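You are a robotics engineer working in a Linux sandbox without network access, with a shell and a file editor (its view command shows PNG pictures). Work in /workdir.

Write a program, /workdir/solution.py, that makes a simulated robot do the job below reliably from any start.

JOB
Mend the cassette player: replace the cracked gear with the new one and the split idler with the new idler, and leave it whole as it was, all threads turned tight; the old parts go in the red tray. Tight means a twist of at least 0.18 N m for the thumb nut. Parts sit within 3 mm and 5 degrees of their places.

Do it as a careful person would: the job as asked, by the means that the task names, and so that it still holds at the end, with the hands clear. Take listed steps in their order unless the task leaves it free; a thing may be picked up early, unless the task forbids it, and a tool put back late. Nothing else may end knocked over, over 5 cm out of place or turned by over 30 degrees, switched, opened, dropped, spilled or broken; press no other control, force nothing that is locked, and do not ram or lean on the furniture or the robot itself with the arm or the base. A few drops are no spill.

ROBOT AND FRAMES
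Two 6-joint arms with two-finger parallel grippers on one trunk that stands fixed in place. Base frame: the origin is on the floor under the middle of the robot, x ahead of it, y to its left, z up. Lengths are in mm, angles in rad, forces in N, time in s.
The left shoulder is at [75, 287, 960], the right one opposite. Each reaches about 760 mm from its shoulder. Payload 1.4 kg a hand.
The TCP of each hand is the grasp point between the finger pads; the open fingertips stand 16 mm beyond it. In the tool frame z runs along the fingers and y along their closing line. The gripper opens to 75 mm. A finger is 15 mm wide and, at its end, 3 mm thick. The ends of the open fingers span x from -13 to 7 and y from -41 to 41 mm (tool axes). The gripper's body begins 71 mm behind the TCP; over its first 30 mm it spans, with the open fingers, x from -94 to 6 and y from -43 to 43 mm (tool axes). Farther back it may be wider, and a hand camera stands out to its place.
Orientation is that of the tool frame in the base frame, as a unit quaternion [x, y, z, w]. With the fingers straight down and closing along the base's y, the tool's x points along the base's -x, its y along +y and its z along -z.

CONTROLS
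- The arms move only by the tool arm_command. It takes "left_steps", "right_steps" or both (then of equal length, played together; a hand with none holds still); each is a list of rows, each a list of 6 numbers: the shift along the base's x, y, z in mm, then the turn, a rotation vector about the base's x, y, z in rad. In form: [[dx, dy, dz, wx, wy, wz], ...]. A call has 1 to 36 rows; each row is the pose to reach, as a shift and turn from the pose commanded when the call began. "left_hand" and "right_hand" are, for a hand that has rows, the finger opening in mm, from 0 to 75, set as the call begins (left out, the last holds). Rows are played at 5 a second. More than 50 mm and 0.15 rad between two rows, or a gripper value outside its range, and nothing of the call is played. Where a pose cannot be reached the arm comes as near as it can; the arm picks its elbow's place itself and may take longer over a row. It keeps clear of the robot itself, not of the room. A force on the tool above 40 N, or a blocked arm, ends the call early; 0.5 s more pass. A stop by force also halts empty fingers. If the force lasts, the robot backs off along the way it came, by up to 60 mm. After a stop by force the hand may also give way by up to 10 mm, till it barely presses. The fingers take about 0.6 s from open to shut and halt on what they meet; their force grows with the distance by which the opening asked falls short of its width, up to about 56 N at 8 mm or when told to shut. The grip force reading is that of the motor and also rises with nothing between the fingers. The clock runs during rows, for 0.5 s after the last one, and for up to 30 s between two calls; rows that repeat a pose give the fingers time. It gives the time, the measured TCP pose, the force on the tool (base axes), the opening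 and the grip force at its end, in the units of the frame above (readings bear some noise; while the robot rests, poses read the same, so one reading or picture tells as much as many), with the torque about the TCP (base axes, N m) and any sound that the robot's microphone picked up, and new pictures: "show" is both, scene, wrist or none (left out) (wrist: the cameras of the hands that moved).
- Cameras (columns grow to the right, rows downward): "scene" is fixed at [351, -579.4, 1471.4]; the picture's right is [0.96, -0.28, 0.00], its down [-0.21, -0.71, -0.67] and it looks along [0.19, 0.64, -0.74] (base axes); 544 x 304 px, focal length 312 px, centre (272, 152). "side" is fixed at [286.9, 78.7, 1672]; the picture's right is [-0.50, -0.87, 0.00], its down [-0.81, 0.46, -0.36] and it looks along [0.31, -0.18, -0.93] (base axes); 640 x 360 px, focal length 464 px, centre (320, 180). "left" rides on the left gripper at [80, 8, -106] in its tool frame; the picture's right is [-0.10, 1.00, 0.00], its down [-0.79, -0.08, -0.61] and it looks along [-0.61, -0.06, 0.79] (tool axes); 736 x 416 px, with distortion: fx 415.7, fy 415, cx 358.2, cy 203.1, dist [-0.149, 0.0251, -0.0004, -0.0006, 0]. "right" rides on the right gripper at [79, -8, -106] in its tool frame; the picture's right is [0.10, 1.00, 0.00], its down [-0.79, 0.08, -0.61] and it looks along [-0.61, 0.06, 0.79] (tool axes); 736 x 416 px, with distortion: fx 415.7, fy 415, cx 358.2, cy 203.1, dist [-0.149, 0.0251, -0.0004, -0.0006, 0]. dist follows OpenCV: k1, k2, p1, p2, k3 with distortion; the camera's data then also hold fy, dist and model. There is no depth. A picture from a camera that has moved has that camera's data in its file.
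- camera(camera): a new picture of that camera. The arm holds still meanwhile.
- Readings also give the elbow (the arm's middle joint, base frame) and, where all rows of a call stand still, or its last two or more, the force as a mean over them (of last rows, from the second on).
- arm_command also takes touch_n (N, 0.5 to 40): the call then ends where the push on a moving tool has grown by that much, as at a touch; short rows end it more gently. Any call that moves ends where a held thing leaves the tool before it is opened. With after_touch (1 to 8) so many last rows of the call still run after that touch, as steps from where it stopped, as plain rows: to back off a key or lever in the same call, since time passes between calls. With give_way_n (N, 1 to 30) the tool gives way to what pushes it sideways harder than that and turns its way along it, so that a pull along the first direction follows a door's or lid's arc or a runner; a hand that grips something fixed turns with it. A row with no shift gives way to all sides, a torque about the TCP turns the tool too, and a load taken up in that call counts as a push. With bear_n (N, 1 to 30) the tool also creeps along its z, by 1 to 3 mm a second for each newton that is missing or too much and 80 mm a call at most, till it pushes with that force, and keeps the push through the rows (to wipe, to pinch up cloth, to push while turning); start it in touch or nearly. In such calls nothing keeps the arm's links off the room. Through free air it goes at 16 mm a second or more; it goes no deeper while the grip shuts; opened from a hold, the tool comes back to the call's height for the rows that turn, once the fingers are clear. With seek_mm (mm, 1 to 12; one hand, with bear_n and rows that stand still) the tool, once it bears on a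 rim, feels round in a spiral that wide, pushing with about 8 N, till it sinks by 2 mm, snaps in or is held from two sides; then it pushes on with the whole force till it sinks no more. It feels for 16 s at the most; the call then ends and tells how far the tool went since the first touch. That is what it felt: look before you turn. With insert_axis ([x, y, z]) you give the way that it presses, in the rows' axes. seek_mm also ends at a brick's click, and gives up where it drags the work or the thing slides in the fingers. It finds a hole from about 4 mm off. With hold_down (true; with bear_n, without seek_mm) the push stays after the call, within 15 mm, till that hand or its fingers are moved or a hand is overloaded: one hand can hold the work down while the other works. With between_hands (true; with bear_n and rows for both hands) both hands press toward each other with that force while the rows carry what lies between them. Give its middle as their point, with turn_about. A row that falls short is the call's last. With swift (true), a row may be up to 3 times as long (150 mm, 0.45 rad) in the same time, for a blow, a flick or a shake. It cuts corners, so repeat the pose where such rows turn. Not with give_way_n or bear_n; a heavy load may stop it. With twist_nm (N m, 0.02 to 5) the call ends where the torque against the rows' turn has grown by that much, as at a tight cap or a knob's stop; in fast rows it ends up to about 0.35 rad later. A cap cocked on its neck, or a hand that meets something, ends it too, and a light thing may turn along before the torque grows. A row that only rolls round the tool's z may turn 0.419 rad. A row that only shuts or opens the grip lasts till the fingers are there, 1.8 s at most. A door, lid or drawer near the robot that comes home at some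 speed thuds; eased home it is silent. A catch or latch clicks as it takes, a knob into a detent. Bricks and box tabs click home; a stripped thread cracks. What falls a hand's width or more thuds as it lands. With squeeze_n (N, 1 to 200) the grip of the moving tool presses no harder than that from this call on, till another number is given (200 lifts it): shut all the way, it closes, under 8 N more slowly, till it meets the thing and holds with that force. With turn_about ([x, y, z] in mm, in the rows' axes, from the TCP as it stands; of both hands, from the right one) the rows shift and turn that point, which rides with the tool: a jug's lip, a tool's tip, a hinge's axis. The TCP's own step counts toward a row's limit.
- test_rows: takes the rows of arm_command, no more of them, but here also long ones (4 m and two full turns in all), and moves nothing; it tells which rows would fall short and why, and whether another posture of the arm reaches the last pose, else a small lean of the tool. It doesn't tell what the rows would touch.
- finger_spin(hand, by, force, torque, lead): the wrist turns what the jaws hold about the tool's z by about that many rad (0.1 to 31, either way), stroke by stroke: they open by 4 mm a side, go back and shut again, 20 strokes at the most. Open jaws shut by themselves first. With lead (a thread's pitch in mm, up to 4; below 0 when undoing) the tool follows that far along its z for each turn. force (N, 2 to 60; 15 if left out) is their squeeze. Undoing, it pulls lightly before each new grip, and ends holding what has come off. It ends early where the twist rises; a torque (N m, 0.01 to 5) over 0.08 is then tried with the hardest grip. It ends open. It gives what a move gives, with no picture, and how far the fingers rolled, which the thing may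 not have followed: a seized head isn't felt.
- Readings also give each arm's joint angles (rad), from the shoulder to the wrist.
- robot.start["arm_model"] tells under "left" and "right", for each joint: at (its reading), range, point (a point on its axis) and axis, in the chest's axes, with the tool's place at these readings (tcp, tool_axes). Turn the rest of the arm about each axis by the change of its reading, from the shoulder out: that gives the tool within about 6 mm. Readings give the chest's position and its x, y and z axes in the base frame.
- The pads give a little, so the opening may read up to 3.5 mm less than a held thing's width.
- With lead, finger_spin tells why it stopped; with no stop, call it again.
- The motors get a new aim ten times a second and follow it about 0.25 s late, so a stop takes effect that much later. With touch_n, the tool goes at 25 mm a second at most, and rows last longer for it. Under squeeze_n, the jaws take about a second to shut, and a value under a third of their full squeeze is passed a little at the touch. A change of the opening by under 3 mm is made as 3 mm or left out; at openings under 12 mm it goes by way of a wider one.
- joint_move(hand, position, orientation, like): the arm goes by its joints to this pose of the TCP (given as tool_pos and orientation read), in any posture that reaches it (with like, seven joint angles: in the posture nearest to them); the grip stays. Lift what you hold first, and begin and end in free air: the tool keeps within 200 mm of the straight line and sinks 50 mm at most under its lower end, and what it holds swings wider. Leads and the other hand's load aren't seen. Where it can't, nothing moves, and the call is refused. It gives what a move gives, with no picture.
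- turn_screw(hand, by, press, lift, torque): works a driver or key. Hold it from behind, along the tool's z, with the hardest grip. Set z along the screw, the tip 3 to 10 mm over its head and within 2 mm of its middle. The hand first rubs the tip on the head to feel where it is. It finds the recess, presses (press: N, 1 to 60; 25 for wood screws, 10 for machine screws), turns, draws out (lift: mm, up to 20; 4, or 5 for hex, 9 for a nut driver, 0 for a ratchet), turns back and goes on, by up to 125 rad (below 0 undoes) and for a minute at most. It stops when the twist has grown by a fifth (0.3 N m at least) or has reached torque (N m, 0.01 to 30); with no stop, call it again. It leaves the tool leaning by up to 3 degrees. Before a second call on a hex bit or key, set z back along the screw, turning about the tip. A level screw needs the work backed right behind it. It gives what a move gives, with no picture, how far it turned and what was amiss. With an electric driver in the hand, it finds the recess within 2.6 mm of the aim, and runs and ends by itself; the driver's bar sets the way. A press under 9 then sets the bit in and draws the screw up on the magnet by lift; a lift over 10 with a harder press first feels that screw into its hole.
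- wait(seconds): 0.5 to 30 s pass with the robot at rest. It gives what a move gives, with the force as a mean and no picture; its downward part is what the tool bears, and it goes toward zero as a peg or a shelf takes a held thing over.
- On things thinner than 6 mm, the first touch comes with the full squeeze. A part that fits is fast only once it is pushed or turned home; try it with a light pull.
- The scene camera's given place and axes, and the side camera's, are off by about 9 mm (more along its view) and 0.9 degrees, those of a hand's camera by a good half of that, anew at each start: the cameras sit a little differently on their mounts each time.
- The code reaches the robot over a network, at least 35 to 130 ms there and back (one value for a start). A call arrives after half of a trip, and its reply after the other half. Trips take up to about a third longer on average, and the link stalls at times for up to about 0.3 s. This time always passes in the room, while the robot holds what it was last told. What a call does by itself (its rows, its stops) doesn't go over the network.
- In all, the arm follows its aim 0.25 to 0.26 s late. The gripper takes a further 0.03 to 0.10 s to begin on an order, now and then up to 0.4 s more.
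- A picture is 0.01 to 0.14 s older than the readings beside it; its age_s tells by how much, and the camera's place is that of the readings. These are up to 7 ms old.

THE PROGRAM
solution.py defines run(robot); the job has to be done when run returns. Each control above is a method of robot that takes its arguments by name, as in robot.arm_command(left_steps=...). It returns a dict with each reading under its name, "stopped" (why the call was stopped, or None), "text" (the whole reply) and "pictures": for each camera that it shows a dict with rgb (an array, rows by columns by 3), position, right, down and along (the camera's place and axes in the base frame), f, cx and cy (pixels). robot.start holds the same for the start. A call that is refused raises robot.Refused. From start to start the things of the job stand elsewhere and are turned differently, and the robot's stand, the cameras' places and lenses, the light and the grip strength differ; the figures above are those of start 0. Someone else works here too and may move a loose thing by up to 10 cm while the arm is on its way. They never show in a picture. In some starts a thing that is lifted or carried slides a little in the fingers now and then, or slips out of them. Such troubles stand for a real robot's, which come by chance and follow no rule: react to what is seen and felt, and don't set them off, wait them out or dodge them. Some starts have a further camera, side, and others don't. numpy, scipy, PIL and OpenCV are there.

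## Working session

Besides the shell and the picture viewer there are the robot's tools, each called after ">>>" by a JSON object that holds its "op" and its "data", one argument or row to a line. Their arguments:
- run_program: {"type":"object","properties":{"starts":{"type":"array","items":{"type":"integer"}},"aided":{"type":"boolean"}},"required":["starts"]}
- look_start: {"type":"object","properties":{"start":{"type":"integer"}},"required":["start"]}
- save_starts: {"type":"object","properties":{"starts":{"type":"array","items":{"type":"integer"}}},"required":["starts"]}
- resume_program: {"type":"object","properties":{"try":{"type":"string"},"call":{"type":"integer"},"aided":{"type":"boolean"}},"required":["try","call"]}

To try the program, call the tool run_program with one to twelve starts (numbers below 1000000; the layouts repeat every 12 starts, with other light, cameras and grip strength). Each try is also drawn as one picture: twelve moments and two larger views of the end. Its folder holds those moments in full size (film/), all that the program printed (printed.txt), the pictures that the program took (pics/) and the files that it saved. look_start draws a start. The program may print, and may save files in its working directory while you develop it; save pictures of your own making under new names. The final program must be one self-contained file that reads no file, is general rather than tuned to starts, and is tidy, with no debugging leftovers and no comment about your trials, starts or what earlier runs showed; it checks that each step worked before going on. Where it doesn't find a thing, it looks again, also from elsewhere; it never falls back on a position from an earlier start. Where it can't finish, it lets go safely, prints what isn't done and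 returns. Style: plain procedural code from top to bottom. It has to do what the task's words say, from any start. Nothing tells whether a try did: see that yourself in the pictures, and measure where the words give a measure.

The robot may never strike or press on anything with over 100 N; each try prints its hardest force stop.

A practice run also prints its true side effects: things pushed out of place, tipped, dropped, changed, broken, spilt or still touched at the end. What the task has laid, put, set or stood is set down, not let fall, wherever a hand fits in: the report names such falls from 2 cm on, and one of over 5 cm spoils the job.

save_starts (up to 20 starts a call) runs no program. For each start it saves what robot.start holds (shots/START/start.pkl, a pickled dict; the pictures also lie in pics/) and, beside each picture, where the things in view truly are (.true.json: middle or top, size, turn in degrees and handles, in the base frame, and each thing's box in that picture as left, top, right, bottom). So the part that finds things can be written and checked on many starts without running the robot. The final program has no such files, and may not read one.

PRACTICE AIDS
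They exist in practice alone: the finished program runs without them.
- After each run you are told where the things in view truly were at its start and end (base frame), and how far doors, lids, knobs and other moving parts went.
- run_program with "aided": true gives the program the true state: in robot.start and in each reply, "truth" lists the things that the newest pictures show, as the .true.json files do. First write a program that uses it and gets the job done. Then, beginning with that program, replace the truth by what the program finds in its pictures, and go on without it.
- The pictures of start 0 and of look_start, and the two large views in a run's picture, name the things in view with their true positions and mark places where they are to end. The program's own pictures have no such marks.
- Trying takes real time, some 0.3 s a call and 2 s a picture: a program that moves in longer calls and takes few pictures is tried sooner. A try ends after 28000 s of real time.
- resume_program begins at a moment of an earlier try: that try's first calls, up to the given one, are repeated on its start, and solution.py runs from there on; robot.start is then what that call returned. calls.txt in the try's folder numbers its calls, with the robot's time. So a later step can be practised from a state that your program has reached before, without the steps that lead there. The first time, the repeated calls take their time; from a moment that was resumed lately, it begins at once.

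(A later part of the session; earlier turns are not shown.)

```bash
cd /workdir && cp -r src2 src2_bak063 && sed -n 1,300p src2/a.py
```

```text
"""Mend the cassette player: swap its gear and idler, close it up tight and put the old parts in the red tray.

Lengths are in mm and angles in rad, and a pose is a 4 x 4 matrix. The arms read their own poses only roughly, so each
arm first calibrates itself on the player, and every grasp and insertion is aimed with the hand camera by fitting the
outlines of the things to the picture. A step that meets a surprise frees the hand, looks again and starts over.
"""
from itertools import product
from types import SimpleNamespace

import cv2
import numpy as np
from scipy.ndimage import gaussian_filter1d
from scipy.optimize import least_squares
from scipy.spatial import cKDTree
from scipy.spatial.transform import Rotation

TABLE = 740.0                 # height of the table top
CLEAR = TABLE + 118           # the TCP travels at this height or above
PLATE = 32.0                  # height of the player's deck plate over the table
CASE = (-160, 90, -70, 70)    # the player's case about the reel's axis: x from, to, y from, to
KEYS = (-72, 70, -88, -70)    # its row of keys
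BODY = (-160, 90, -88, 70)    # both together
MOTOR = (-39, 46.8, 46)       # the top of its motor
TRAYS = {'red': (160, 130, 25), 'blue': (240, 170, 12)}
JOINTS = [0, 1, 3, 4, 5, 6]   # the joints that move, among the seven readings
FLEX = 1.5                    # how far the arm bends under a light touch
THREAD = 6.0                  # how far a thumb nut runs on its stud
LOW = 1.9                     # a thumb nut that seems no farther up than this may be on its seat
REACH = 452                   # farthest from the shoulder that an upright hand can swing round a thumb nut
TIGHT = 0.34                  # twist for the thumb nuts in N m, well over the 0.18 that is asked
TIPPING = (-.66, .82)         # least and greatest pitch of a hand whose fingertips are on the table
FULL = 200                    # squeeze_n that leaves the grip unlimited

# Colour of a thing against its surroundings, as a direction in RGB; ANY takes every contrast.
ANY, LIGHT, DARK = (0, 0, 0), (.58, .58, .58), (-.58, -.58, -.58)
BRASS, BLUE, GREEN, STEEL = (.9, .3, -1.2), (-1., -.2, 1.2), (-1., 1.2, -.6), (-.4, .2, 1.2)

# How far a thing may be from where it is expected: along x, y, z and about them.
ROUGHLY = (15, 15, 15, .07, .07, .07)
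LYING = (6, 6, 1.5, .004, .004, .08)
LEANING = (8, 8, 8, .2, .2, .08)
FLAT = (4, 4, .1, .003, .003, .05)
PINNED = (.4, .4, 4, .01, .01, .01)
IN_HAND = (2, 2, 1.5, .02, .02, .03)

# Outline of a finger in the tool frame, with y counted from its pad.
FINGER = np.array([[-31.5, .6, -18.4], [-5.2, -.05, 14.6], [5.6, .35, 16],
                   [6.75, 2.6, 15.2], [6.8, 7.4, -12], [6.9, 12.6, -24.9]])


class Surprise(Exception):
    """The 'part', its 'lie', the 'player', the 'tray' or the 'way' is not as expected; the step can be tried again."""


class Trouble(Exception):
    """The job cannot go on."""


# ---------------------------------------------------------------- poses

inv = np.linalg.inv


def frame(place=(0, 0, 0), turn=(0, 0, 0)):
    T = np.eye(4)
    T[:3, :3] = cv2.Rodrigues(np.array(turn, float))[0]
    T[:3, 3] = place
    return T


def put(T, points):
    return np.asarray(points, float) @ T[:3, :3].T + T[:3, 3]


def gap(A, B):
    """Shift and turn, in the outer axes, that lead from pose A to pose B."""
    return np.r_[B[:3, 3] - A[:3, 3], Rotation.from_matrix(B[:3, :3] @ A[:3, :3].T).as_rotvec()]


def shifted(T, move):
    return frame(T[:3, 3] + move[:3], move[3:]) @ frame(-T[:3, 3]) @ T


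def blend(A, B, share):
    return shifted(A, gap(A, B) * share)


def raised(T, by):
    return frame([0, 0, by]) @ T


def spun(T, angle):
    return T @ frame(turn=[0, 0, angle])


def heading(T):
    return np.arctan2(T[1, 0], T[0, 0])


def level(T, height=TABLE):
    return frame([*T[:2, 3], height], [0, 0, heading(T)])


def apart(A, B):
    """About how far the rim of the player moves between two poses."""
    move = gap(A, B)
    return np.linalg.norm(move[:2]) + 150 * abs(move[5])


def down(place, yaw, pitch=0.0):
    """Tool pose with the fingers down, their tips tilted by pitch toward the direction yaw."""
    return frame(place, [0, 0, yaw]) @ frame(turn=[0, -pitch, 0]) @ np.diag([-1., 1, -1, 1])


def at_height(xy, z):
    return np.c_[xy, np.broadcast_to(z, len(xy))]


# ---------------------------------------------------------------- shapes of the things

def drum(x, y, radius, z0, z1, tint=None, count=None):
    """Upright cylinder, as points on its outline with their outward normals; without a tint it only hides things."""
    angles = np.linspace(0, 2 * np.pi, count or int(10 + 2.5 * radius), endpoint=False)
    out = np.c_[np.cos(angles), np.sin(angles)]
    return dict(xy=[x, y] + radius * out, out=out, z0=z0, z1=z1, tint=tint)


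def face(x, radius, z, tint, count=None):
    """Round patch or hole on top of a part."""
    return drum(x, 0, radius, z + .02, z + .02, tint, count)


def slab(x0, x1, y0, y1, z0, z1, tint=None):
    corners = np.array([[x0, y0], [x1, y0], [x1, y1], [x0, y1], [x0, y0]], float)
    xy, out = [], []
    for a, b in zip(corners, corners[1:]):
        length = np.linalg.norm(b - a)
        way, count = (b - a) / length, int(2 + length / 3)
        xy.append(np.linspace(a + way, b - way, count))
        out.append(np.tile([way[1], -way[0]], (count, 1)))
    return dict(xy=np.vstack(xy), out=np.vstack(out), z0=z0, z1=z1, tint=tint)


def wheel(radius, x0, x1, height, tint):
    """Cylinder that lies along x, as the points of its two rims."""
    rim = drum(0, height, radius, 0, 0)['xy']
    return dict(rims=np.vstack([np.insert(rim, 0, x, 1) for x in (x0, x1)]), z1=height + radius, tint=tint)


def moved(solids, T):
    return [dict(s, xy=s['xy'] @ T[:2, :2].T + T[:2, 3], out=s['out'] @ T[:2, :2].T,
                 z0=s['z0'] + T[2, 3], z1=s['z1'] + T[2, 3]) for s in solids]


def box_rim(T, box, z=0.0):
    return put(T, at_height(slab(*box, 0, 0)['xy'][::2], z))


def box_distance(T, box, points):
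    """Distance on the table from a box at pose T; below zero inside it."""
    xy = put(inv(T), at_height(np.atleast_2d(points)[:, :2], TABLE))[:, :2]
    beyond = np.maximum(np.array(box)[::2] - xy, xy - np.array(box)[1::2])
    return np.linalg.norm(np.maximum(beyond, 0), axis=1) + np.minimum(beyond.max(1), 0)


def new_part(name, solids, size, grip, seat, pin, along=0.0, threaded=False, fitted=True):
    """A part is size wide and is gripped with the fingertips grip over its foot, along from its middle.

    It belongs at seat in the player, over a pin whose top is at height pin. It is either fitted (a nut: up over its
    seat), or in a hand, or it lies at place; it is astray from when it was lost until it is laid down again.
    """
    return SimpleNamespace(name=name, solids=solids, size=size, grip=grip, seat=frame(seat), pin=pin, along=along,
                           round=not along, threaded=threaded, fitted=fitted, lie='upright', up=0.0, place=None,
                           astray=False, wrong=[])


def shape_nut(nut, lie):
    """Give a thumb nut the shape and the grip that it has when it lies that way."""
    bore = face(0, 3.05, 14, DARK, 10)
    nut.lie, nut.round = lie, lie != 'on edge'
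    nut.solids, nut.grip = {'upright': ([drum(0, 0, 12.6, 4, 14, BRASS), bore], 6.5),
                            'neck up': ([drum(0, 0, 12.6, 0, 10, BRASS), drum(0, 0, 7, 10, 14, ANY), bore], 1),
                            'on edge': ([wheel(12.6, -5, 5, 12.6, BRASS), wheel(7, -9, -5, 12.6, BRASS)], 7)}[lie]
    return nut


def describe_player(job):
    job.deck = [slab(-153.9, 83.7, -63.5, 63.4, 31.9, 31.9, LIGHT), slab(-150.8, -70.9, 12.1, 60, 31.9, 32.8, GREEN),
                drum(-118.8, -26, 30.9, 31.9, 36.1, DARK), drum(*MOTOR[:2], 13.6, PLATE, MOTOR[2])]
    job.deck += [drum(x, y, 2.3, 31.9, 33.2, STEEL) for x, y in ((76.2, -57), (-75.2, -56.9), (76, 57.8))]
    job.deck += [drum(x, 0, 5.8, 31.9, 53, BRASS) for x in (-65, 65)]
    bar = [slab(-78, 78, -11, 11, 0, 8, ANY), face(-65, 3.7, 8, ANY), face(0, 3.1, 8, ANY), face(65, 3.7, 8, ANY)]
    bore = face(0, 2.55, 8.9, DARK, 16)
    gear = [drum(0, 0, 21.2, 0, 8.8), face(0, 21.2, 8.8, ANY), bore]
    idler = [drum(0, 0, 17.35, 0, 8.8, DARK), face(0, 12.05, 8.8, BRASS), bore]
    gear_seat, idler_seat = (-24, -22, 32.8), (20.5, 20.4, 33)
    job.nuts = [shape_nut(new_part(name, [], 25, 0, (x, 0, 61), 70.5, threaded=True), 'upright')
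                for name, x in (('outer thumb nut', 65), ('inner thumb nut', -65))]
    job.bar = new_part('bridge bar', bar, 22, 1.5, (0, 0, 53), 70.5, along=14)
    job.reel = new_part('reel wheel', [drum(0, 0, 25.1, 10.5, 18.2, BLUE)], 50, 11, (0, 0, 33), 60)
    job.old = [new_part('cracked gear', [drum(0, 0, 21, 0, 8.7, BRASS)], 42, 1, gear_seat, 44.5),
               new_part('split idler', [drum(0, 0, 17.35, 0, 8.8, ANY), idler[1]], 35, 1, idler_seat, 44.5)]
    job.new = [new_part('new gear', gear, 42, 1, gear_seat, 44.5, fitted=False),
               new_part('new idler', idler, 35, 1, idler_seat, 44.5, fitted=False)]
    job.parts = job.nuts + [job.bar, job.reel] + job.old + job.new


def player_solids(job, doubted=None):
    """The player and the parts that are fitted to it; a doubted part only hides things."""
    return job.deck + [dict(s, tint=None) if p is doubted else s
                       for p in job.parts if p.fitted for s in moved(p.solids, raised(p.seat, p.up))]


def pose_of(arm, part):
    return arm.player @ raised(part.seat, part.up) if part.fitted else part.place


def spine(part, T):
    """Points on top of a part such that discs of its width about them cover it."""
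    return put(T, [[x, 0, part.solids[0]['z1']] for x in (np.linspace(-68, 68, 9) if part.along else [0])])


def other_parts(job, part):
    return [p for p in job.parts if p is not part and (p.fitted or p.place is not None)]


# ---------------------------------------------------------------- fitting outlines to a picture

def project(pic, points):
    """Pixels of points given in the camera's frame."""
    depth = np.maximum(points[..., 2], 1.0)
    x, y = points[..., 0] / depth, points[..., 1] / depth
    k1, k2, p1, p2, k3 = pic.get('dist', np.zeros(5))
    r2 = x * x + y * y
    gain = 1 + r2 * (k1 + r2 * (k2 + r2 * k3))
    u = x * gain + 2 * p1 * x * y + p2 * (r2 + 2 * x * x)
    v = y * gain + 2 * p2 * x * y + p1 * (r2 + 2 * y * y)
    return np.stack([pic['f'] * u + pic['cx'], pic.get('fy', pic['f']) * v + pic['cy']], -1)


def paint(image, pixels, value, margin=7):
    hull = cv2.convexHull(np.clip(pixels, -3000, 3000).astype(np.int32))
    cv2.fillConvexPoly(image, hull, value)
    cv2.polylines(image, [hull], True, value, margin)


def outline(pic, T, solid):
    rims = solid['rims'] if 'rims' in solid else np.vstack([at_height(solid['xy'], solid[z]) for z in ('z0', 'z1')])
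    return project(pic, put(T, rims))


def contour(pic, T, solid):
    """Points and tangents of the line that bounds a solid as the camera sees it."""
    if 'rims' not in solid:
        out = solid['out'] * np.sign(inv(T)[2, 3] - solid['z0'])
        heights = np.where(((inv(T)[:2, 3] - solid['xy']) * out).sum(1) > 0, solid['z0'], solid['z1'])
        return np.c_[at_height(solid['xy'], heights), at_height(out[:, ::-1] * [-1, 1], 0)]
    hull = cv2.convexHull(outline(pic, T, solid).astype(np.float32), clockwise=True, returnPoints=False)
    loop = solid['rims'][np.append(hull, hull[0])]
    run = np.r_[0, np.cumsum(np.linalg.norm(np.diff(loop, axis=0), axis=1))]
    points = np.transpose([np.interp(np.arange(0, run[-1], 2), run, values) for values in loop.T])
    return np.c_[points, np.gradient(points, 2, axis=0)]


def edges(pic, T, solids, hidden):
    """Rows of point, tangent and tint for the outline points of solids at pose T that the camera can see."""
    top = np.full(hidden.shape, -1e4, np.float32)
    rows = []
    for s in sorted(solids, key=lambda s: s['z1']):
        paint(top, outline(pic, T, s), float(s['z1']))
        if s['tint'] is not None:
            line = contour(pic, T, s)
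            rows.append(np.c_[line, np.tile([*s['tint'], s['z1']], (len(line), 1))])
    top[hidden] = 1e4
    rows = np.vstack(rows)
    pixels = project(pic, put(T, rows[:, :3]))
    inside = (pixels > 4).all(1) & (pixels < np.array(top.shape[::-1]) - 5).all(1)
    rows, (u, v) = rows[inside], pixels[inside].astype(int).T
    return rows[top[v, u] <= rows[:, 9] + .01]


def edge_hits(image, pixels, normals, tints, reach, span):
    """Offsets along each normal at which the colour steps the right way, and how much each of them counts."""
    offsets = np.arange(-reach, reach + .01, .5)
    profile = 0
    for aside in np.linspace(-span, span, 5):
        line = (pixels + aside * normals[:, ::-1] * [1, -1])[:, None] + offsets[:, None] * normals[:, None]
        profile += cv2.remap(image, line.astype(np.float32), None, cv2.INTER_LINEAR, None, cv2.BORDER_REPLICATE) / 5
    slope = 2 * gaussian_filter1d(profile, 2.0, axis=1, order=1)
    step = np.where(tints[:, None].any(2), -(slope * tints[:, None]).sum(2), np.linalg.norm(slope, axis=2))
    step /= gaussian_filter1d(profile.mean(2), 4.0, axis=1) + 25
    before, here, after = step[:, :-2], step[:, 1:-1], step[:, 2:]
    peak = (here > before) & (here >= after) & (here > .012)
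    fine = (before - after) / np.minimum(2 * (before - 2 * here + after), -1e-9)
    return offsets[1:-1] + .5 * np.clip(fine, -1, 1), peak * np.minimum(here / .06, 1) ** 2


def fit(pic, guess, edges_at, spread, reach, span=1.5):
    """Move a pose in the camera's frame until its edges lie on those of the picture, searching reach pixels wide.
```

```bash
cd /workdir && sed -n 300,580p src2/a.py
```

```text
    Gives the pose, the share of edge points that found an edge, and the information matrix.
    """
    image = pic['rgb'].astype(np.float32)
    prior = np.diag(1 / np.square(spread))
    x = np.zeros(6)
    while True:
        T = guess @ frame(x[:3], x[3:])
        rows = edges_at(T)
        if len(rows) < 8:
            return T, 0.0, prior
        pixels = project(pic, put(T, rows[:, :3]))
        along = project(pic, put(T, rows[:, :3] + .1 * rows[:, 3:6])) - pixels
        normals = along[:, ::-1] * [-1, 1] / np.linalg.norm(along, axis=1, keepdims=True)
        nudged = [project(pic, put(guess @ frame(y[:3], y[3:]), rows[:, :3])) for y in x + 1e-4 * np.eye(6)]
        J = ((nudged - pixels) * normals).sum(2).T / 1e-4
        offsets, strength = edge_hits(image, pixels, normals, rows[:, 6:9], reach + 3, span)
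        change = np.zeros(6)
        for sigma in np.geomspace(reach / 2, max(reach / 6, .6), 8):
            votes = strength * np.exp(-.5 * ((offsets - (J @ change)[:, None]) / sigma) ** 2)
            total = votes.sum(1)
            aim, weight = (votes * offsets).sum(1) / (total + 1e-9), total / (total + .15)
            information = J.T @ (J * weight[:, None]) / (2 * sigma) ** 2
            change = np.linalg.solve(information + prior, J.T @ (weight * aim) / (2 * sigma) ** 2 - prior @ x)
        x = x + change
        if reach <= 3:
            DEV.dbg = pic, pixels + normals * aim[:, None], weight  # dev
            return guess @ frame(x[:3], x[3:]), weight.mean(), information
        reach = max(3, reach / 2)


def fit_solids(view, solids, guess, spread, reach, span=1.5):
    """As fit, for solids that are expected at a pose in the room."""
    T, quality, information = fit(view.pic, inv(view.cam) @ guess,
                                  lambda T: edges(view.pic, T, solids, view.hidden), spread, reach, span)
    return view.cam @ T, quality, information


def fit_part(view, part, guess, spread, reaches, doubt=.15):
    """Best pose and quality for a part; a fit that ignores its colours counts less by doubt."""
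    plain = [dict(s, tint=s['tint'] and ANY) for s in part.solids]
    fits = []
    for reach in reaches:
        for solids, less in ((part.solids, 0), (plain, doubt)):
            T, quality, _ = fit_solids(view, solids, guess, spread, reach, 3)
            fits.append((T, quality - less))
            DEV.fits.append((quality - less, DEV.dbg, gap(guess, T)))  # dev
    DEV.best(part.name)  # dev
    return max(fits, key=lambda f: f[1])


def fit_loose(view, part, guess, spread, reaches=(10, 30)):
    """As fit_part, but a part that is astray may also lean on something."""
    if part.fitted or not part.astray:
        return fit_part(view, part, guess, spread, reaches)
    fits = [fit_part(view, part, level(guess, guess[2, 3]), spread, reaches)]
    if part.lie != 'on edge':
        T, quality = fit_part(view, part, guess, LEANING, reaches)
        if T[2, 2] > min(.75, guess[2, 2] - .15) and -12 < T[2, 3] - guess[2, 3] < 25 and T[2, 3] > TABLE - 3:
            fits.append((T, quality - .08))
    return max(fits, key=lambda f: f[1])


def without(view, T, solids, margin=7):
    """The view without what solids at pose T hide."""
    mask = view.hidden.astype(np.uint8)
    for solid in solids:
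        paint(mask, outline(view.pic, inv(view.cam) @ T, solid), 1, margin)
    return SimpleNamespace(pic=view.pic, cam=view.cam, hidden=mask > 0)


def finger_edges(opening):
    rows = []
    for side in (1, -1):
        corners = (FINGER + [0, opening / 2, 0]) * [1, side, 1]
        for a, b, count in zip(corners, corners[1:], (14, 5, 3, 12, 8)):
            way = (a - b) * side / np.linalg.norm(b - a)
            rows.append(np.c_[a + np.linspace(.12, .88, count)[:, None] * (b - a), np.tile([*way, *DARK], (count, 1))])
    return np.vstack(rows)


def finger_mask(pic, mount, opening):
    mask = np.zeros(pic['rgb'].shape[:2], np.uint8)
    root = np.array([FINGER[0], FINGER[4], [7, 0, -12], [7, 28, -58], [7, 30, -72], [-70, 0, -72], [7, 0, -72]])
    pieces = [(piece + [0, opening / 2, 0]) * [1, side, 1] for piece in (FINGER[:5], root) for side in (1, -1)]
    for piece in pieces + [[[7, y, z] for y in np.linspace(-70, 70, 9) for z in (-59, -90)]]:
        paint(mask, project(pic, put(inv(mount), piece)), 1)
    return mask > 0


# ---------------------------------------------------------------- finding things in a picture

def top_view(view, centre, half, grain):
    """A level patch about centre as seen from above: its colours, where it is visible, and its points."""
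    x, y = np.meshgrid(*(np.arange(-h, h + .01, grain) for h in half))
    points = np.stack([x, y, 0 * x], -1) + centre
    ahead = put(inv(view.cam), points)
    pixels = project(view.pic, ahead).astype(np.float32)
    seen = (cv2.remap((~view.hidden).astype(np.uint8), pixels, None, cv2.INTER_NEAREST) > 0) & (ahead[..., 2] > 20)
    blur = max(.3, .4 * grain * view.pic['f'] / np.linalg.norm(view.cam[:3, 3] - centre))
    smooth = cv2.GaussianBlur(view.pic['rgb'].astype(np.float32), (0, 0), blur)
    return cv2.remap(smooth, pixels, None, cv2.INTER_LINEAR, None, cv2.BORDER_REPLICATE), seen, points


def mosaic(views, centre, half, slant=9.0):
    """Median of the top views, each used only where its camera looks down steeply enough."""
    layers = []
    for view in views:
        rgb, seen, points = top_view(view, np.array(centre, float), half, 3.0)
        seen &= np.linalg.norm(points[..., :2] - view.cam[:2, 3], axis=2) < slant * (view.cam[2, 3] - centre[2])
        layers.append(np.ma.array(rgb, mask=np.repeat(~seen[..., None], 3, 2)))
    return np.ma.median(np.ma.stack(layers), 0).filled(0), points


def hues(rgb):
    """Redness, blueness and brightness, little changed by the strength of the light."""
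    r, g, b = np.moveaxis(np.asarray(rgb, np.float32), -1, 0)
    total = r + g + b + 30
    return np.stack([(r - g) / total, (b - (r + g) / 2) / total, .15 * np.log(total)], -1)


def coloured(rgb, name):
    r, g, b = np.moveaxis(rgb / (rgb.sum(-1, keepdims=True) + 30), -1, 0)
    return {'red': (r - g > .17) & (g - b < .06),
            'brass': (r - b > .17) & (g - b > .125) & (r - g > -.01) & (r - g < .15),
            'blue': (b - r > .11) & (b - g > .06),
            'green': (g - r > .07) & (g - b > .01)}[name]


def patches(mask, points):
    """The connected areas of a mask as points on the table, largest first."""
    mask = cv2.morphologyEx(mask.astype(np.uint8), cv2.MORPH_OPEN, np.ones((3, 3), np.uint8))
    count, labels = cv2.connectedComponents(mask)
    return sorted((points[labels == k][:, :2] for k in range(1, count)), key=len, reverse=True)


def rectangle(points):
    centre, sides, angle = cv2.minAreaRect(points.astype(np.float32))
    return frame([*centre, TABLE], [0, 0, np.radians(angle + 90 * (sides[1] > sides[0]))]), np.sort(sides)[::-1]


def peaks(score, count, radius):
    found = []
    for _ in range(count):
        _, best, _, pixel = cv2.minMaxLoc(score)
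        found.append((best, pixel))
        cv2.circle(score, pixel, radius, -1, -1)
    return found


def spot_player(view, centre):
    """Rough poses for the player, best first, from matching a coloured sketch of it at every turn."""
    grain, limit = 4.0, np.float32([.08, .1, 9])
    x, y = np.meshgrid(np.arange(-174, 105, grain), np.arange(-99, 85, grain))
    sketch = np.tile(np.float32([50, 100, 80]), x.shape + (1,))
    for x0, x1, y0, y1, colour in ((*CASE, (55, 55, 60)), (-154, 84, -63, 63, (130, 127, 108)),
                                   (-151, -71, 12, 60, (45, 105, 55)), (-72, -49, -88, -70, (170, 60, 60)),
                                   (-47, 70, -88, -70, (180, 180, 180))):
        sketch[(x > x0) & (x < x1) & (y > y0) & (y < y1)] = colour
    for x0, y0, radius, colour in ((-119, -26, 31, (60, 60, 65)), (-24, -22, 21, (170, 140, 70)),
                                   (0, 0, 25, (100, 110, 135))):
        sketch[np.hypot(x - x0, y - y0) < radius] = colour
    sketch = cv2.GaussianBlur(np.clip(hues(sketch), -limit, limit), (0, 0), 1.0)
    rgb, seen, _ = top_view(view, centre, (440, 440), grain)
    scene = np.clip(hues(rgb), -limit, limit)
    scene[~seen] = scene[seen].mean(0) if seen.any() else 0
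    middle = (len(scene) - 1) / 2
    found, poses = [], []
    for degrees in range(0, 360, 4):
        turned = cv2.warpAffine(scene, cv2.getRotationMatrix2D((middle, middle), degrees, 1), scene.shape[:2],
                                borderMode=cv2.BORDER_REPLICATE)
        for score, pixel in peaks(cv2.matchTemplate(turned, sketch, cv2.TM_CCOEFF_NORMED), 3, 12):
            origin = (np.array(pixel) - middle) * grain - [x[0, 0], y[0, 0]]
            found.append((score, frame(centre, [0, 0, np.radians(degrees)]) @ frame([*origin, -PLATE])))
    for _, T in sorted(found, key=lambda f: -f[0]):
        if len(poses) < 8 and all(apart(T, other) > 55 for other in poses):
            poses.append(T)
    return poses


def edge_field(rgb, blur):
    """Edges as complex numbers: up to 1 in size, at twice the angle of their normal."""
    smooth = cv2.GaussianBlur(np.log(rgb + np.float32(25)), (0, 0), blur)
    slope = blur * (np.gradient(smooth, axis=1) + 1j * np.gradient(smooth, axis=0))
    return (slope ** 2).sum(2) / ((np.abs(slope) ** 2).sum(2) + .003)


def spot_part(view, part, centre, half):
    """Rough poses for a part that lies flat at the height of centre, from matching the directions of its edges."""
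    grain = 1.5
    rgb, seen, points = top_view(view, np.add(centre, [0, 0, part.solids[0]['z1']]), (half, half), grain)
    field, found = edge_field(rgb, 1.0) * seen, []
    for yaw in np.arange(0, np.pi, .05) if part.along else [0]:
        rims = moved([s for s in part.solids if np.ptp(s['xy']) > 10], frame(turn=[0, 0, yaw]))
        cells = np.round(np.vstack([s['xy'] for s in rims]) / grain).astype(int)
        normals = np.vstack([s['out'] for s in rims]) @ [1, 1j]
        reach = np.abs(cells).max()
        kernel = np.zeros((2 * reach + 1,) * 2, complex)
        np.add.at(kernel, (cells[:, 1] + reach, cells[:, 0] + reach), normals ** 2 / len(normals))
        score = sum(cv2.filter2D(f(field).astype(np.float32), -1, f(kernel), borderType=cv2.BORDER_CONSTANT)
                    for f in (np.real, np.imag))
        found += [(best, frame([*points[v, u, :2], centre[2]], [0, 0, yaw])) for best, (u, v) in peaks(score, 5, 8)]
    return [T for score, T in sorted(found, key=lambda f: -f[0]) if score > .3]


def spot_leaning(views, part, centre):
    """Rough poses for a round part at any tilt near centre, from matching its rim with the edges in all the views."""
    grain, solid = 2.5, part.solids[0]
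    points = np.stack(np.mgrid[-110:110:grain, -110:110:grain, -15:105:grain], -1) + [*centre[:2], TABLE]
    fields, found = [], []
    for view in views:
        u, v = np.moveaxis(project(view.pic, put(inv(view.cam), points)).round().astype(int), -1, 0)
        field = np.pad(edge_field(view.pic['rgb'], 2.5) * ~view.hidden, 1).astype(np.complex64)
        fields.append(field[np.clip(v + 1, 0, field.shape[0] - 1), np.clip(u + 1, 0, field.shape[1] - 1)])
    for tilt, count in ((0, 1), (.35, 6), (.7, 11), (1.05, 15)):
        for way in np.arange(count) * 2 * np.pi / count:
            T = frame(centre, [0, 0, way]) @ frame(turn=[0, tilt, 0]) @ frame([0, 0, -solid['z0']])
            score = 0
            for view, field in zip(views, fields):
                rim = contour(view.pic, inv(view.cam) @ T, solid)[::len(solid['xy']) // 18]
                here, ahead = (project(view.pic, put(inv(view.cam) @ T, rim[:, :3] + by * rim[:, 3:])) for by in (0, 1))
                turns = np.exp(-2j * np.angle((ahead - here) @ [1, 1j])).astype(np.complex64)
                cells = np.round((put(T, rim[:, :3]) - centre) / grain).astype(int)
                for turn, cell in zip(turns, cells):
                    score -= np.roll((field * turn).real, -cell, (0, 1, 2)) / len(rim)
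            for value, (u, v) in peaks(score.max(2) / len(views), 4, 5):
                found.append((value, frame(points[v, u, score[v, u].argmax()] - centre) @ T))
    DEV.found = sorted(found, key=lambda f: -f[0])  # dev
    return [T for _, T in sorted(found, key=lambda f: -f[0])]


def in_sight(view, part, T):
    """Share of the outline of a part at pose T that is in the picture and not hidden."""
    pixels = outline(view.pic, inv(view.cam) @ T, part.solids[0]).astype(np.float32)
    return cv2.remap((~view.hidden).astype(np.uint8), pixels[None], None, cv2.INTER_NEAREST).mean()


def shows_holes(view, T):
    """Whether dark holes show where a bridge bar at pose T has them, which tells it from other straight edges."""
    count = 0
    for hole in put(T, [[x, 0, 8] for x in (-65, 0, 65)]):
        rgb, seen, points = top_view(view, hole, (9, 9), 1.0)
        light, radius = rgb.sum(2), np.linalg.norm(points - hole, axis=2)
        ring, middle = light[np.abs(radius - 7.5) < 1], light[radius < 4]
        count += seen.all() and np.percentile(ring, 10) > 1.4 * np.percentile(middle, 25)
    return count >= 2


def spot_brass(view, player, centre, half):
    """Rough poses for brass things of a thumb nut's size at the height of centre, apart from the player's works."""
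    view = without(view, player, [slab(-76, 76, -44, 14, PLATE, 72)])
    rgb, seen, points = top_view(view, np.add(centre, [0, 0, 9]), (half, half), 1.5)
    brass = cv2.morphologyEx(np.uint8(coloured(rgb, 'brass') & seen), cv2.MORPH_CLOSE, np.ones((5, 5), np.uint8))
    return [frame([*patch.mean(0), centre[2]]) for patch in patches(brass, points)
            if 80 < len(patch) < 450 and np.ptp(patch, axis=0).max() < 45]


def spot_tray(views, name):
    """The tray of that colour, or None."""
    length, breadth, height = TRAYS[name]
    for slant in (1.0, 1.4):
        rgb, points = mosaic(views, [450, 0, TABLE + height], (360, 600), slant)
        for patch in patches(coloured(rgb, name), points)[:3]:
            T, sides = rectangle(patch)
            log('tray', name, slant, T[:2, 3], sides)  # dev
            if np.abs(sides - [length, breadth]).max() < 17:
                return SimpleNamespace(pose=T, box=np.array([-length, length, -breadth, breadth]) / 2, height=height)
    return None


def red_under(view, part, place):
    """Whether the red tray's floor shows at and around place."""
    rgb, seen, _ = top_view(view, place[:3, 3], (part.size / 2 + 8,) * 2, 2.0)
    log('   red', coloured(rgb, 'red')[seen].sum(), seen.sum(), seen.size)  # dev
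    return coloured(rgb, 'red')[seen].sum() >= .6 * seen.sum()
```

```bash
cd /workdir && sed -n 1,330p src2/b.py
```

```text
# ---------------------------------------------------------------- the arms

def read_tool(arm):
    reply = arm.job.reply
    return frame(reply[arm.side + '_tool_pos'], Rotation.from_quat(reply[arm.side + '_orientation']).as_rotvec())


def joints(arm):
    return np.array(arm.job.reply[arm.side + '_joint angles'])[JOINTS]


def width(arm):
    return arm.job.reply[arm.side + '_grip_width']


def new_arm(job, side):
    """An arm's model and state.

    span keeps the elbow bent and the wrist off its stops; fix corrects the six joint readings, the shoulder's pose and
    the tool's pose; mount is the camera's pose on the tool; player is the player's pose as this arm last saw it; goal
    is the commanded pose; held is the pose of the part in the hand, in the tool frame.
    """
    model = job.reply['arm_model'][side]
    axes, points, zero, span = (np.array(model[key], float)[JOINTS] for key in ('axis', 'point', 'at', 'range'))
    span[2, 0], span[3] = .55, .97 * span[3]
    arm = SimpleNamespace(job=job, side=side, axes=axes / np.linalg.norm(axes, axis=1, keepdims=True), points=points,
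                          zero=zero, span=span, chest=frame(job.reply['chest position']),
                          tool=frame(model['tcp'], Rotation.from_matrix(np.transpose(model['tool_axes'])).as_rotvec()),
                          fix=np.zeros(18), mount=None, player=None, shut=False, part=None, held=None, out=True)
    arm.goal = read_tool(arm)
    return arm


def forward(arm, q):
    """Tool pose and Jacobian of the arm's model at joint angles q."""
    T, ways, places = arm.chest, [], []
    for axis, point, angle in zip(arm.axes, arm.points, q - arm.zero):
        ways.append(T[:3, :3] @ axis)
        places.append(put(T, point))
        link = frame(turn=axis * angle)
        link[:3, 3] = point - link[:3, :3] @ point
        T = T @ link
    T = T @ arm.tool
    return T, np.c_[np.cross(ways, T[:3, 3] - places), ways].T


def corrected(arm, q, fix):
    return frame(fix[6:9], fix[9:12]) @ forward(arm, q + fix[:6])[0] @ frame(fix[12:15], fix[15:])


def tool_pose(arm):
    """Where the tool truly is."""
    q = joints(arm)
    return corrected(arm, q, arm.fix) @ inv(forward(arm, q)[0]) @ read_tool(arm)


def joint_step(J, miss, damping):
    scale = np.repeat([1, 200], 3)
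    J = J * scale[:, None]
    return J.T @ np.linalg.solve(J @ J.T + damping * np.eye(6), miss * scale)


def solve(arm, T, q=None):
    """Joint readings that truly bring the tool nearest to T, searched for from q on, and by how much they miss it."""
    goal = inv(frame(arm.fix[6:9], arm.fix[9:12])) @ T @ inv(frame(arm.fix[12:15], arm.fix[15:]))
    if q is None:
        q = np.array([np.arctan2(*(goal[1::-1, 3] - arm.points[0, 1::-1])) * arm.axes[0, 2], .7, 1.3, 1.1, 1.57, 0])
    for _ in range(40):
        q = np.clip(q, *arm.span.T)
        here, J = forward(arm, q + arm.fix[:6])
        miss = gap(here, goal)
        step = joint_step(J, miss, 9)
        step = joint_step(J * np.where(step > 0, q < arm.span[:, 1], q > arm.span[:, 0]), miss, 9)
        if np.abs(step).max() < 2e-4:
            break
        q = q + step * min(1, .6 / np.abs(step).max())
    return np.clip(q, *arm.span.T), np.linalg.norm(miss * np.repeat([1, 200], 3))


def shoulder(arm):
    return put(frame(arm.fix[6:9], arm.fix[9:12]), [*arm.points[0, :2], TABLE + 100])[:2]


def bearing(arm, T):
    return np.arctan2(*(T[:2, 3] - shoulder(arm))[::-1])


def distance(arm, T):
    return np.linalg.norm(T[:2, 3] - shoulder(arm))


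def nearest_arm(job, T):
    return min(job.arms, key=lambda arm: distance(arm, T))


def holders(job, part):
    return [arm for arm in job.arms if arm.part is part]


def reach_cost(arm, T):
    """Above zero where the arm falls short of T, is nearly stretched, or has its wrist near a stop."""
    q, miss = solve(arm, T)
    return miss + 30 * (max(0, .75 - q[2]) + max(0, abs(q[3]) - 1.4) + max(0, abs(q[5]) - 1.85))


# ---------------------------------------------------------------- moving

def play(arm, rows, opening=None, **options):
    """Play rows and keep track of the commanded pose. A lost part or a stop that was not asked for is a surprise."""
    job, rows = arm.job, np.array(rows, float)
    if opening is not None:
        options[arm.side + '_hand'], arm.shut = float(opening), opening == 0
    try:
        job.reply = job.robot.arm_command(**{arm.side + '_steps': np.round(rows, 5).tolist()}, **options)
    except job.robot.Refused as refusal:
        log('REFUSED', refusal)  # dev
        raise Surprise('way') from refusal
    DEV.said()  # dev
    stopped = job.reply['stopped']
    if stopped or 'out of reach' in job.reply['text'] or 'now the measured' in job.reply['text']:
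        arm.goal = read_tool(arm)
    else:
        arm.goal = shifted(arm.goal, rows[-1])
    if arm.part and width(arm) < arm.part.size - 6:
        raise Surprise('part')
    if stopped and not ('twist_nm' in options and 'torque' in stopped):
        raise Surprise('way')
    return job.reply


def lead(arm):
    """How far the command lies ahead of the tool; beyond the joints' friction it tells of a push."""
    return gap(read_tool(arm), arm.goal)


def straight(move, count):
    return np.arange(1, count + 1)[:, None] / count * move


def glide(arm, T, pace=20.0, gain=1.0):
    """Go straight toward T, by pace mm a row."""
    q = joints(arm)
    miss = (gap(tool_pose(arm), T).reshape(2, 3) @ frame(turn=arm.fix[9:12])[:3, :3]).ravel()
    truly, as_read = forward(arm, q + arm.fix[:6])[1], forward(arm, q)[1]
    move = gain * (miss + (as_read - truly) @ joint_step(truly, miss, 25))
    count = np.ceil(max(np.linalg.norm(move[:3]) / pace, np.linalg.norm(move[3:]) / .1))
    play(arm, straight(move, int(np.clip(count, 1, 36))))


def sweep(arm, poses, **options):
    """Follow a path of poses that begins where the tool is."""
    q, path = joints(arm), []
    for T in poses:
        q = solve(arm, T, q)[0]
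        path.append(forward(arm, q)[0] @ inv(corrected(arm, q, arm.fix)) @ T)
    return play(arm, [gap(path[0], T) for T in path[1:]], **options)


def travel(arm, T, opening=None):
    """Go to T through free air by turning the joints evenly."""
    start, end = joints(arm), solve(arm, T)[0]
    legs = int(np.abs(end - start).max() / 1.8) + 1
    for stop in np.linspace(start, end, legs + 1)[1:]:
        for count in range(1, 37):
            path = [forward(arm, q)[0] for q in np.linspace(joints(arm), stop, count + 1)]
            rows = np.array([gap(path[0], pose) for pose in path])
            steps = np.diff(rows, axis=0)
            if np.linalg.norm(steps[:, :3], axis=1).max() < 35 and np.linalg.norm(steps[:, 3:], axis=1).max() < .14:
                break
        play(arm, rows[1:], opening)
    if np.linalg.norm(lead(arm)[:3]) > 14: log('BIG LEAD', lead(arm) * DEG)  # dev


def settle(arm, T, within, tries=6, points=((0, 0, 16),)):
    """Correct for the soft joints until points of the tool frame are where T puts them, or the hand is held up."""
    for _ in range(tries):
        here = tool_pose(arm)
        miss = put(T, points) - put(here, points)
        if lead(arm)[2] < -14 or np.linalg.norm(lead(arm)[:2]) > 20:
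            log('SETTLE blocked', lead(arm))  # dev
            return
        if (np.linalg.norm(miss[:, :2], axis=1).max() < within and abs(miss[:, 2].mean()) < max(2, 1.5 * within)
                and np.linalg.norm(gap(here, T)[3:]) < .025):
            return
        glide(arm, T, gain=.7)


def touch_down(arm, T, depth):
    """Step down over T until the hand stops following; False if it gets depth below T without a touch."""
    stalls = 0
    for _ in range(25):
        height = tool_pose(arm)[2, 3]
        if height <= T[2, 3] - depth:
            DEV.flush()  # dev
            return False
        glide(arm, raised(blend(tool_pose(arm), raised(T, height - T[2, 3]), .5), -4), 2.1)
        stalls = stalls + 1 if height - tool_pose(arm)[2, 3] < 1.2 else 0
        DEV.steps.append('%.1f/%.0f' % (height - tool_pose(arm)[2, 3], lead(arm)[2]))  # dev
        if stalls > 1 and lead(arm)[2] < -10.5:
            break
    DEV.flush()  # dev
    return True


def relax(arm, upward=1.0):
    """Take the command back to where the tool is, so that it pushes no more."""
    move = [0, 0, upward, 0, 0, 0] - lead(arm)
    play(arm, straight(move, int(max(np.linalg.norm(move[:3]) / 6, np.linalg.norm(move[3:]) / .1)) + 1))


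def high(T):
    return raised(T, max(CLEAR - T[2, 3], 15))


def rise(arm):
    """Go up to the travelling height, as straight as the arm can."""
    glide(arm, corrected(arm, solve(arm, high(tool_pose(arm)), joints(arm))[0], arm.fix), 12)


def fingers(arm, opening, **options):
    play(arm, np.zeros((1, 6)), opening, **options)


def home(arm):
    if arm.out:
        travel(arm, down([290, 1.15 * arm.points[0, 1], 960], 0), 0)
    arm.out = False


def use(arm):
    """Only one arm at a time is out over the table."""
    for other in arm.job.arms:
        if other is not arm:
            home(other)
    arm.out = True
    arm.job.busy = arm


# ---------------------------------------------------------------- looking

def snap(arm):
    """A view: the hand camera's picture, its true pose, and the pixels that the fingers hide."""
    pic = play(arm, np.zeros((2, 6)), show='wrist')['pictures'][arm.side]
    DEV.keep(arm, pic)  # dev
    return SimpleNamespace(pic=pic, cam=tool_pose(arm) @ arm.mount, hidden=finger_mask(pic, arm.mount, width(arm)))


def past_load(arm, view):
    return without(view, tool_pose(arm) @ arm.held, arm.part.solids, 15) if arm.part else view


def look_at(arm, target, turn, pitch, away):
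    """View of a point from about that far away, with the hand turned and tilted so against the arm's direction."""
    use(arm)
    way = bearing(arm, frame(target))
    options = []
    for lean in np.arange(0, .65, .08):
        T = frame(turn=lean * np.array([np.sin(way), -np.cos(way), 0])) @ down((0, 0, 0), way + turn, pitch)
        cam = T @ arm.mount
        ray = cam[:3, :3] @ [0, -.18, 1]
        far = max(away, (target[2] - cam[2, 3] - CLEAR - 45 * bool(arm.part)) / ray[2])
        options.append(frame(target - cam[:3, 3] - far * ray) @ T)
    travel(arm, min(options, key=lambda T: max(reach_cost(arm, T), .5)), 0)
    return past_load(arm, snap(arm))


def see_player(arm, view, doubted=None):
    view, solids = past_load(arm, view), player_solids(arm.job, doubted)
    T, quality, _ = fit_solids(view, solids, arm.player, (4, 4, 3, .01, .01, .02), 12)
    if quality < .6:
        other, better, _ = fit_solids(view, solids, arm.player, (12, 12, 4, .02, .02, .06), 40)
        if better > quality + .03:
            T, quality = other, better
    DEV.draw('player %.2f' % quality)  # dev
    log('   look %.2f' % quality, gap(arm.player, T) * DEG)  # dev
    if quality < .42:
        raise Surprise('player')
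    arm.player = T


def look(arm):
    """A view of the player from close by, which also corrects where this arm has it."""
    view = snap(arm)
    see_player(arm, view)
    return view


def see_part(view, part, guess, spread, reaches=(10, 30)):
    T, quality = fit_loose(view, part, guess, spread, reaches)
    if quality < .42:
        part.wrong.append(spine(part, guess).mean(0))
        raise Surprise('part')
    return T


def a_hole_off(view, part, T):
    """Whether the part is the bridge bar and fits the picture clearly better one hole farther along than at T."""
    if not part.along:
        return False
    back, here, on = (fit_part(view, part, T @ frame([x, 0, 0]), FLAT, [10])[1] for x in (-65, 0, 65))
    log('   holes %.2f %.2f %.2f' % (back, here, on))  # dev
    return max(back, on) > max(here + .08, .65)


def see_lie(view, nut):
    """Note how a loose nut lies; it is a surprise if that is not as was thought."""
    def best(lie, yaws, bonus=0.0):
        fits = [fit_loose(view, shape_nut(nut, lie), spun(nut.place, yaw), LYING) for yaw in yaws]
        T, quality = max(fits, key=lambda f: f[1])
        return quality + bonus, lie, T

    thought = nut.lie
    options = [best('upright', [0]), best('neck up', [0], .12)]
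    if options[0][0] < .77:
        options.append(best('on edge', np.arange(12) * np.pi / 6, .05))
    quality, lie, T = max(options, key=lambda option: option[0])
    log('   lie', [(o[1], '%.2f' % o[0]) for o in options])  # dev
    if quality < .55:
        shape_nut(nut, thought).wrong.append(spine(nut, nut.place).mean(0))
        raise Surprise('part')
    shape_nut(nut, lie).place = T
    if lie != thought:
        raise Surprise('lie')


def see_held(arm, view):
    T, quality = fit_part(view, arm.part, tool_pose(arm) @ arm.held, IN_HAND, (6, 16), 0)
    if quality > .45:
```

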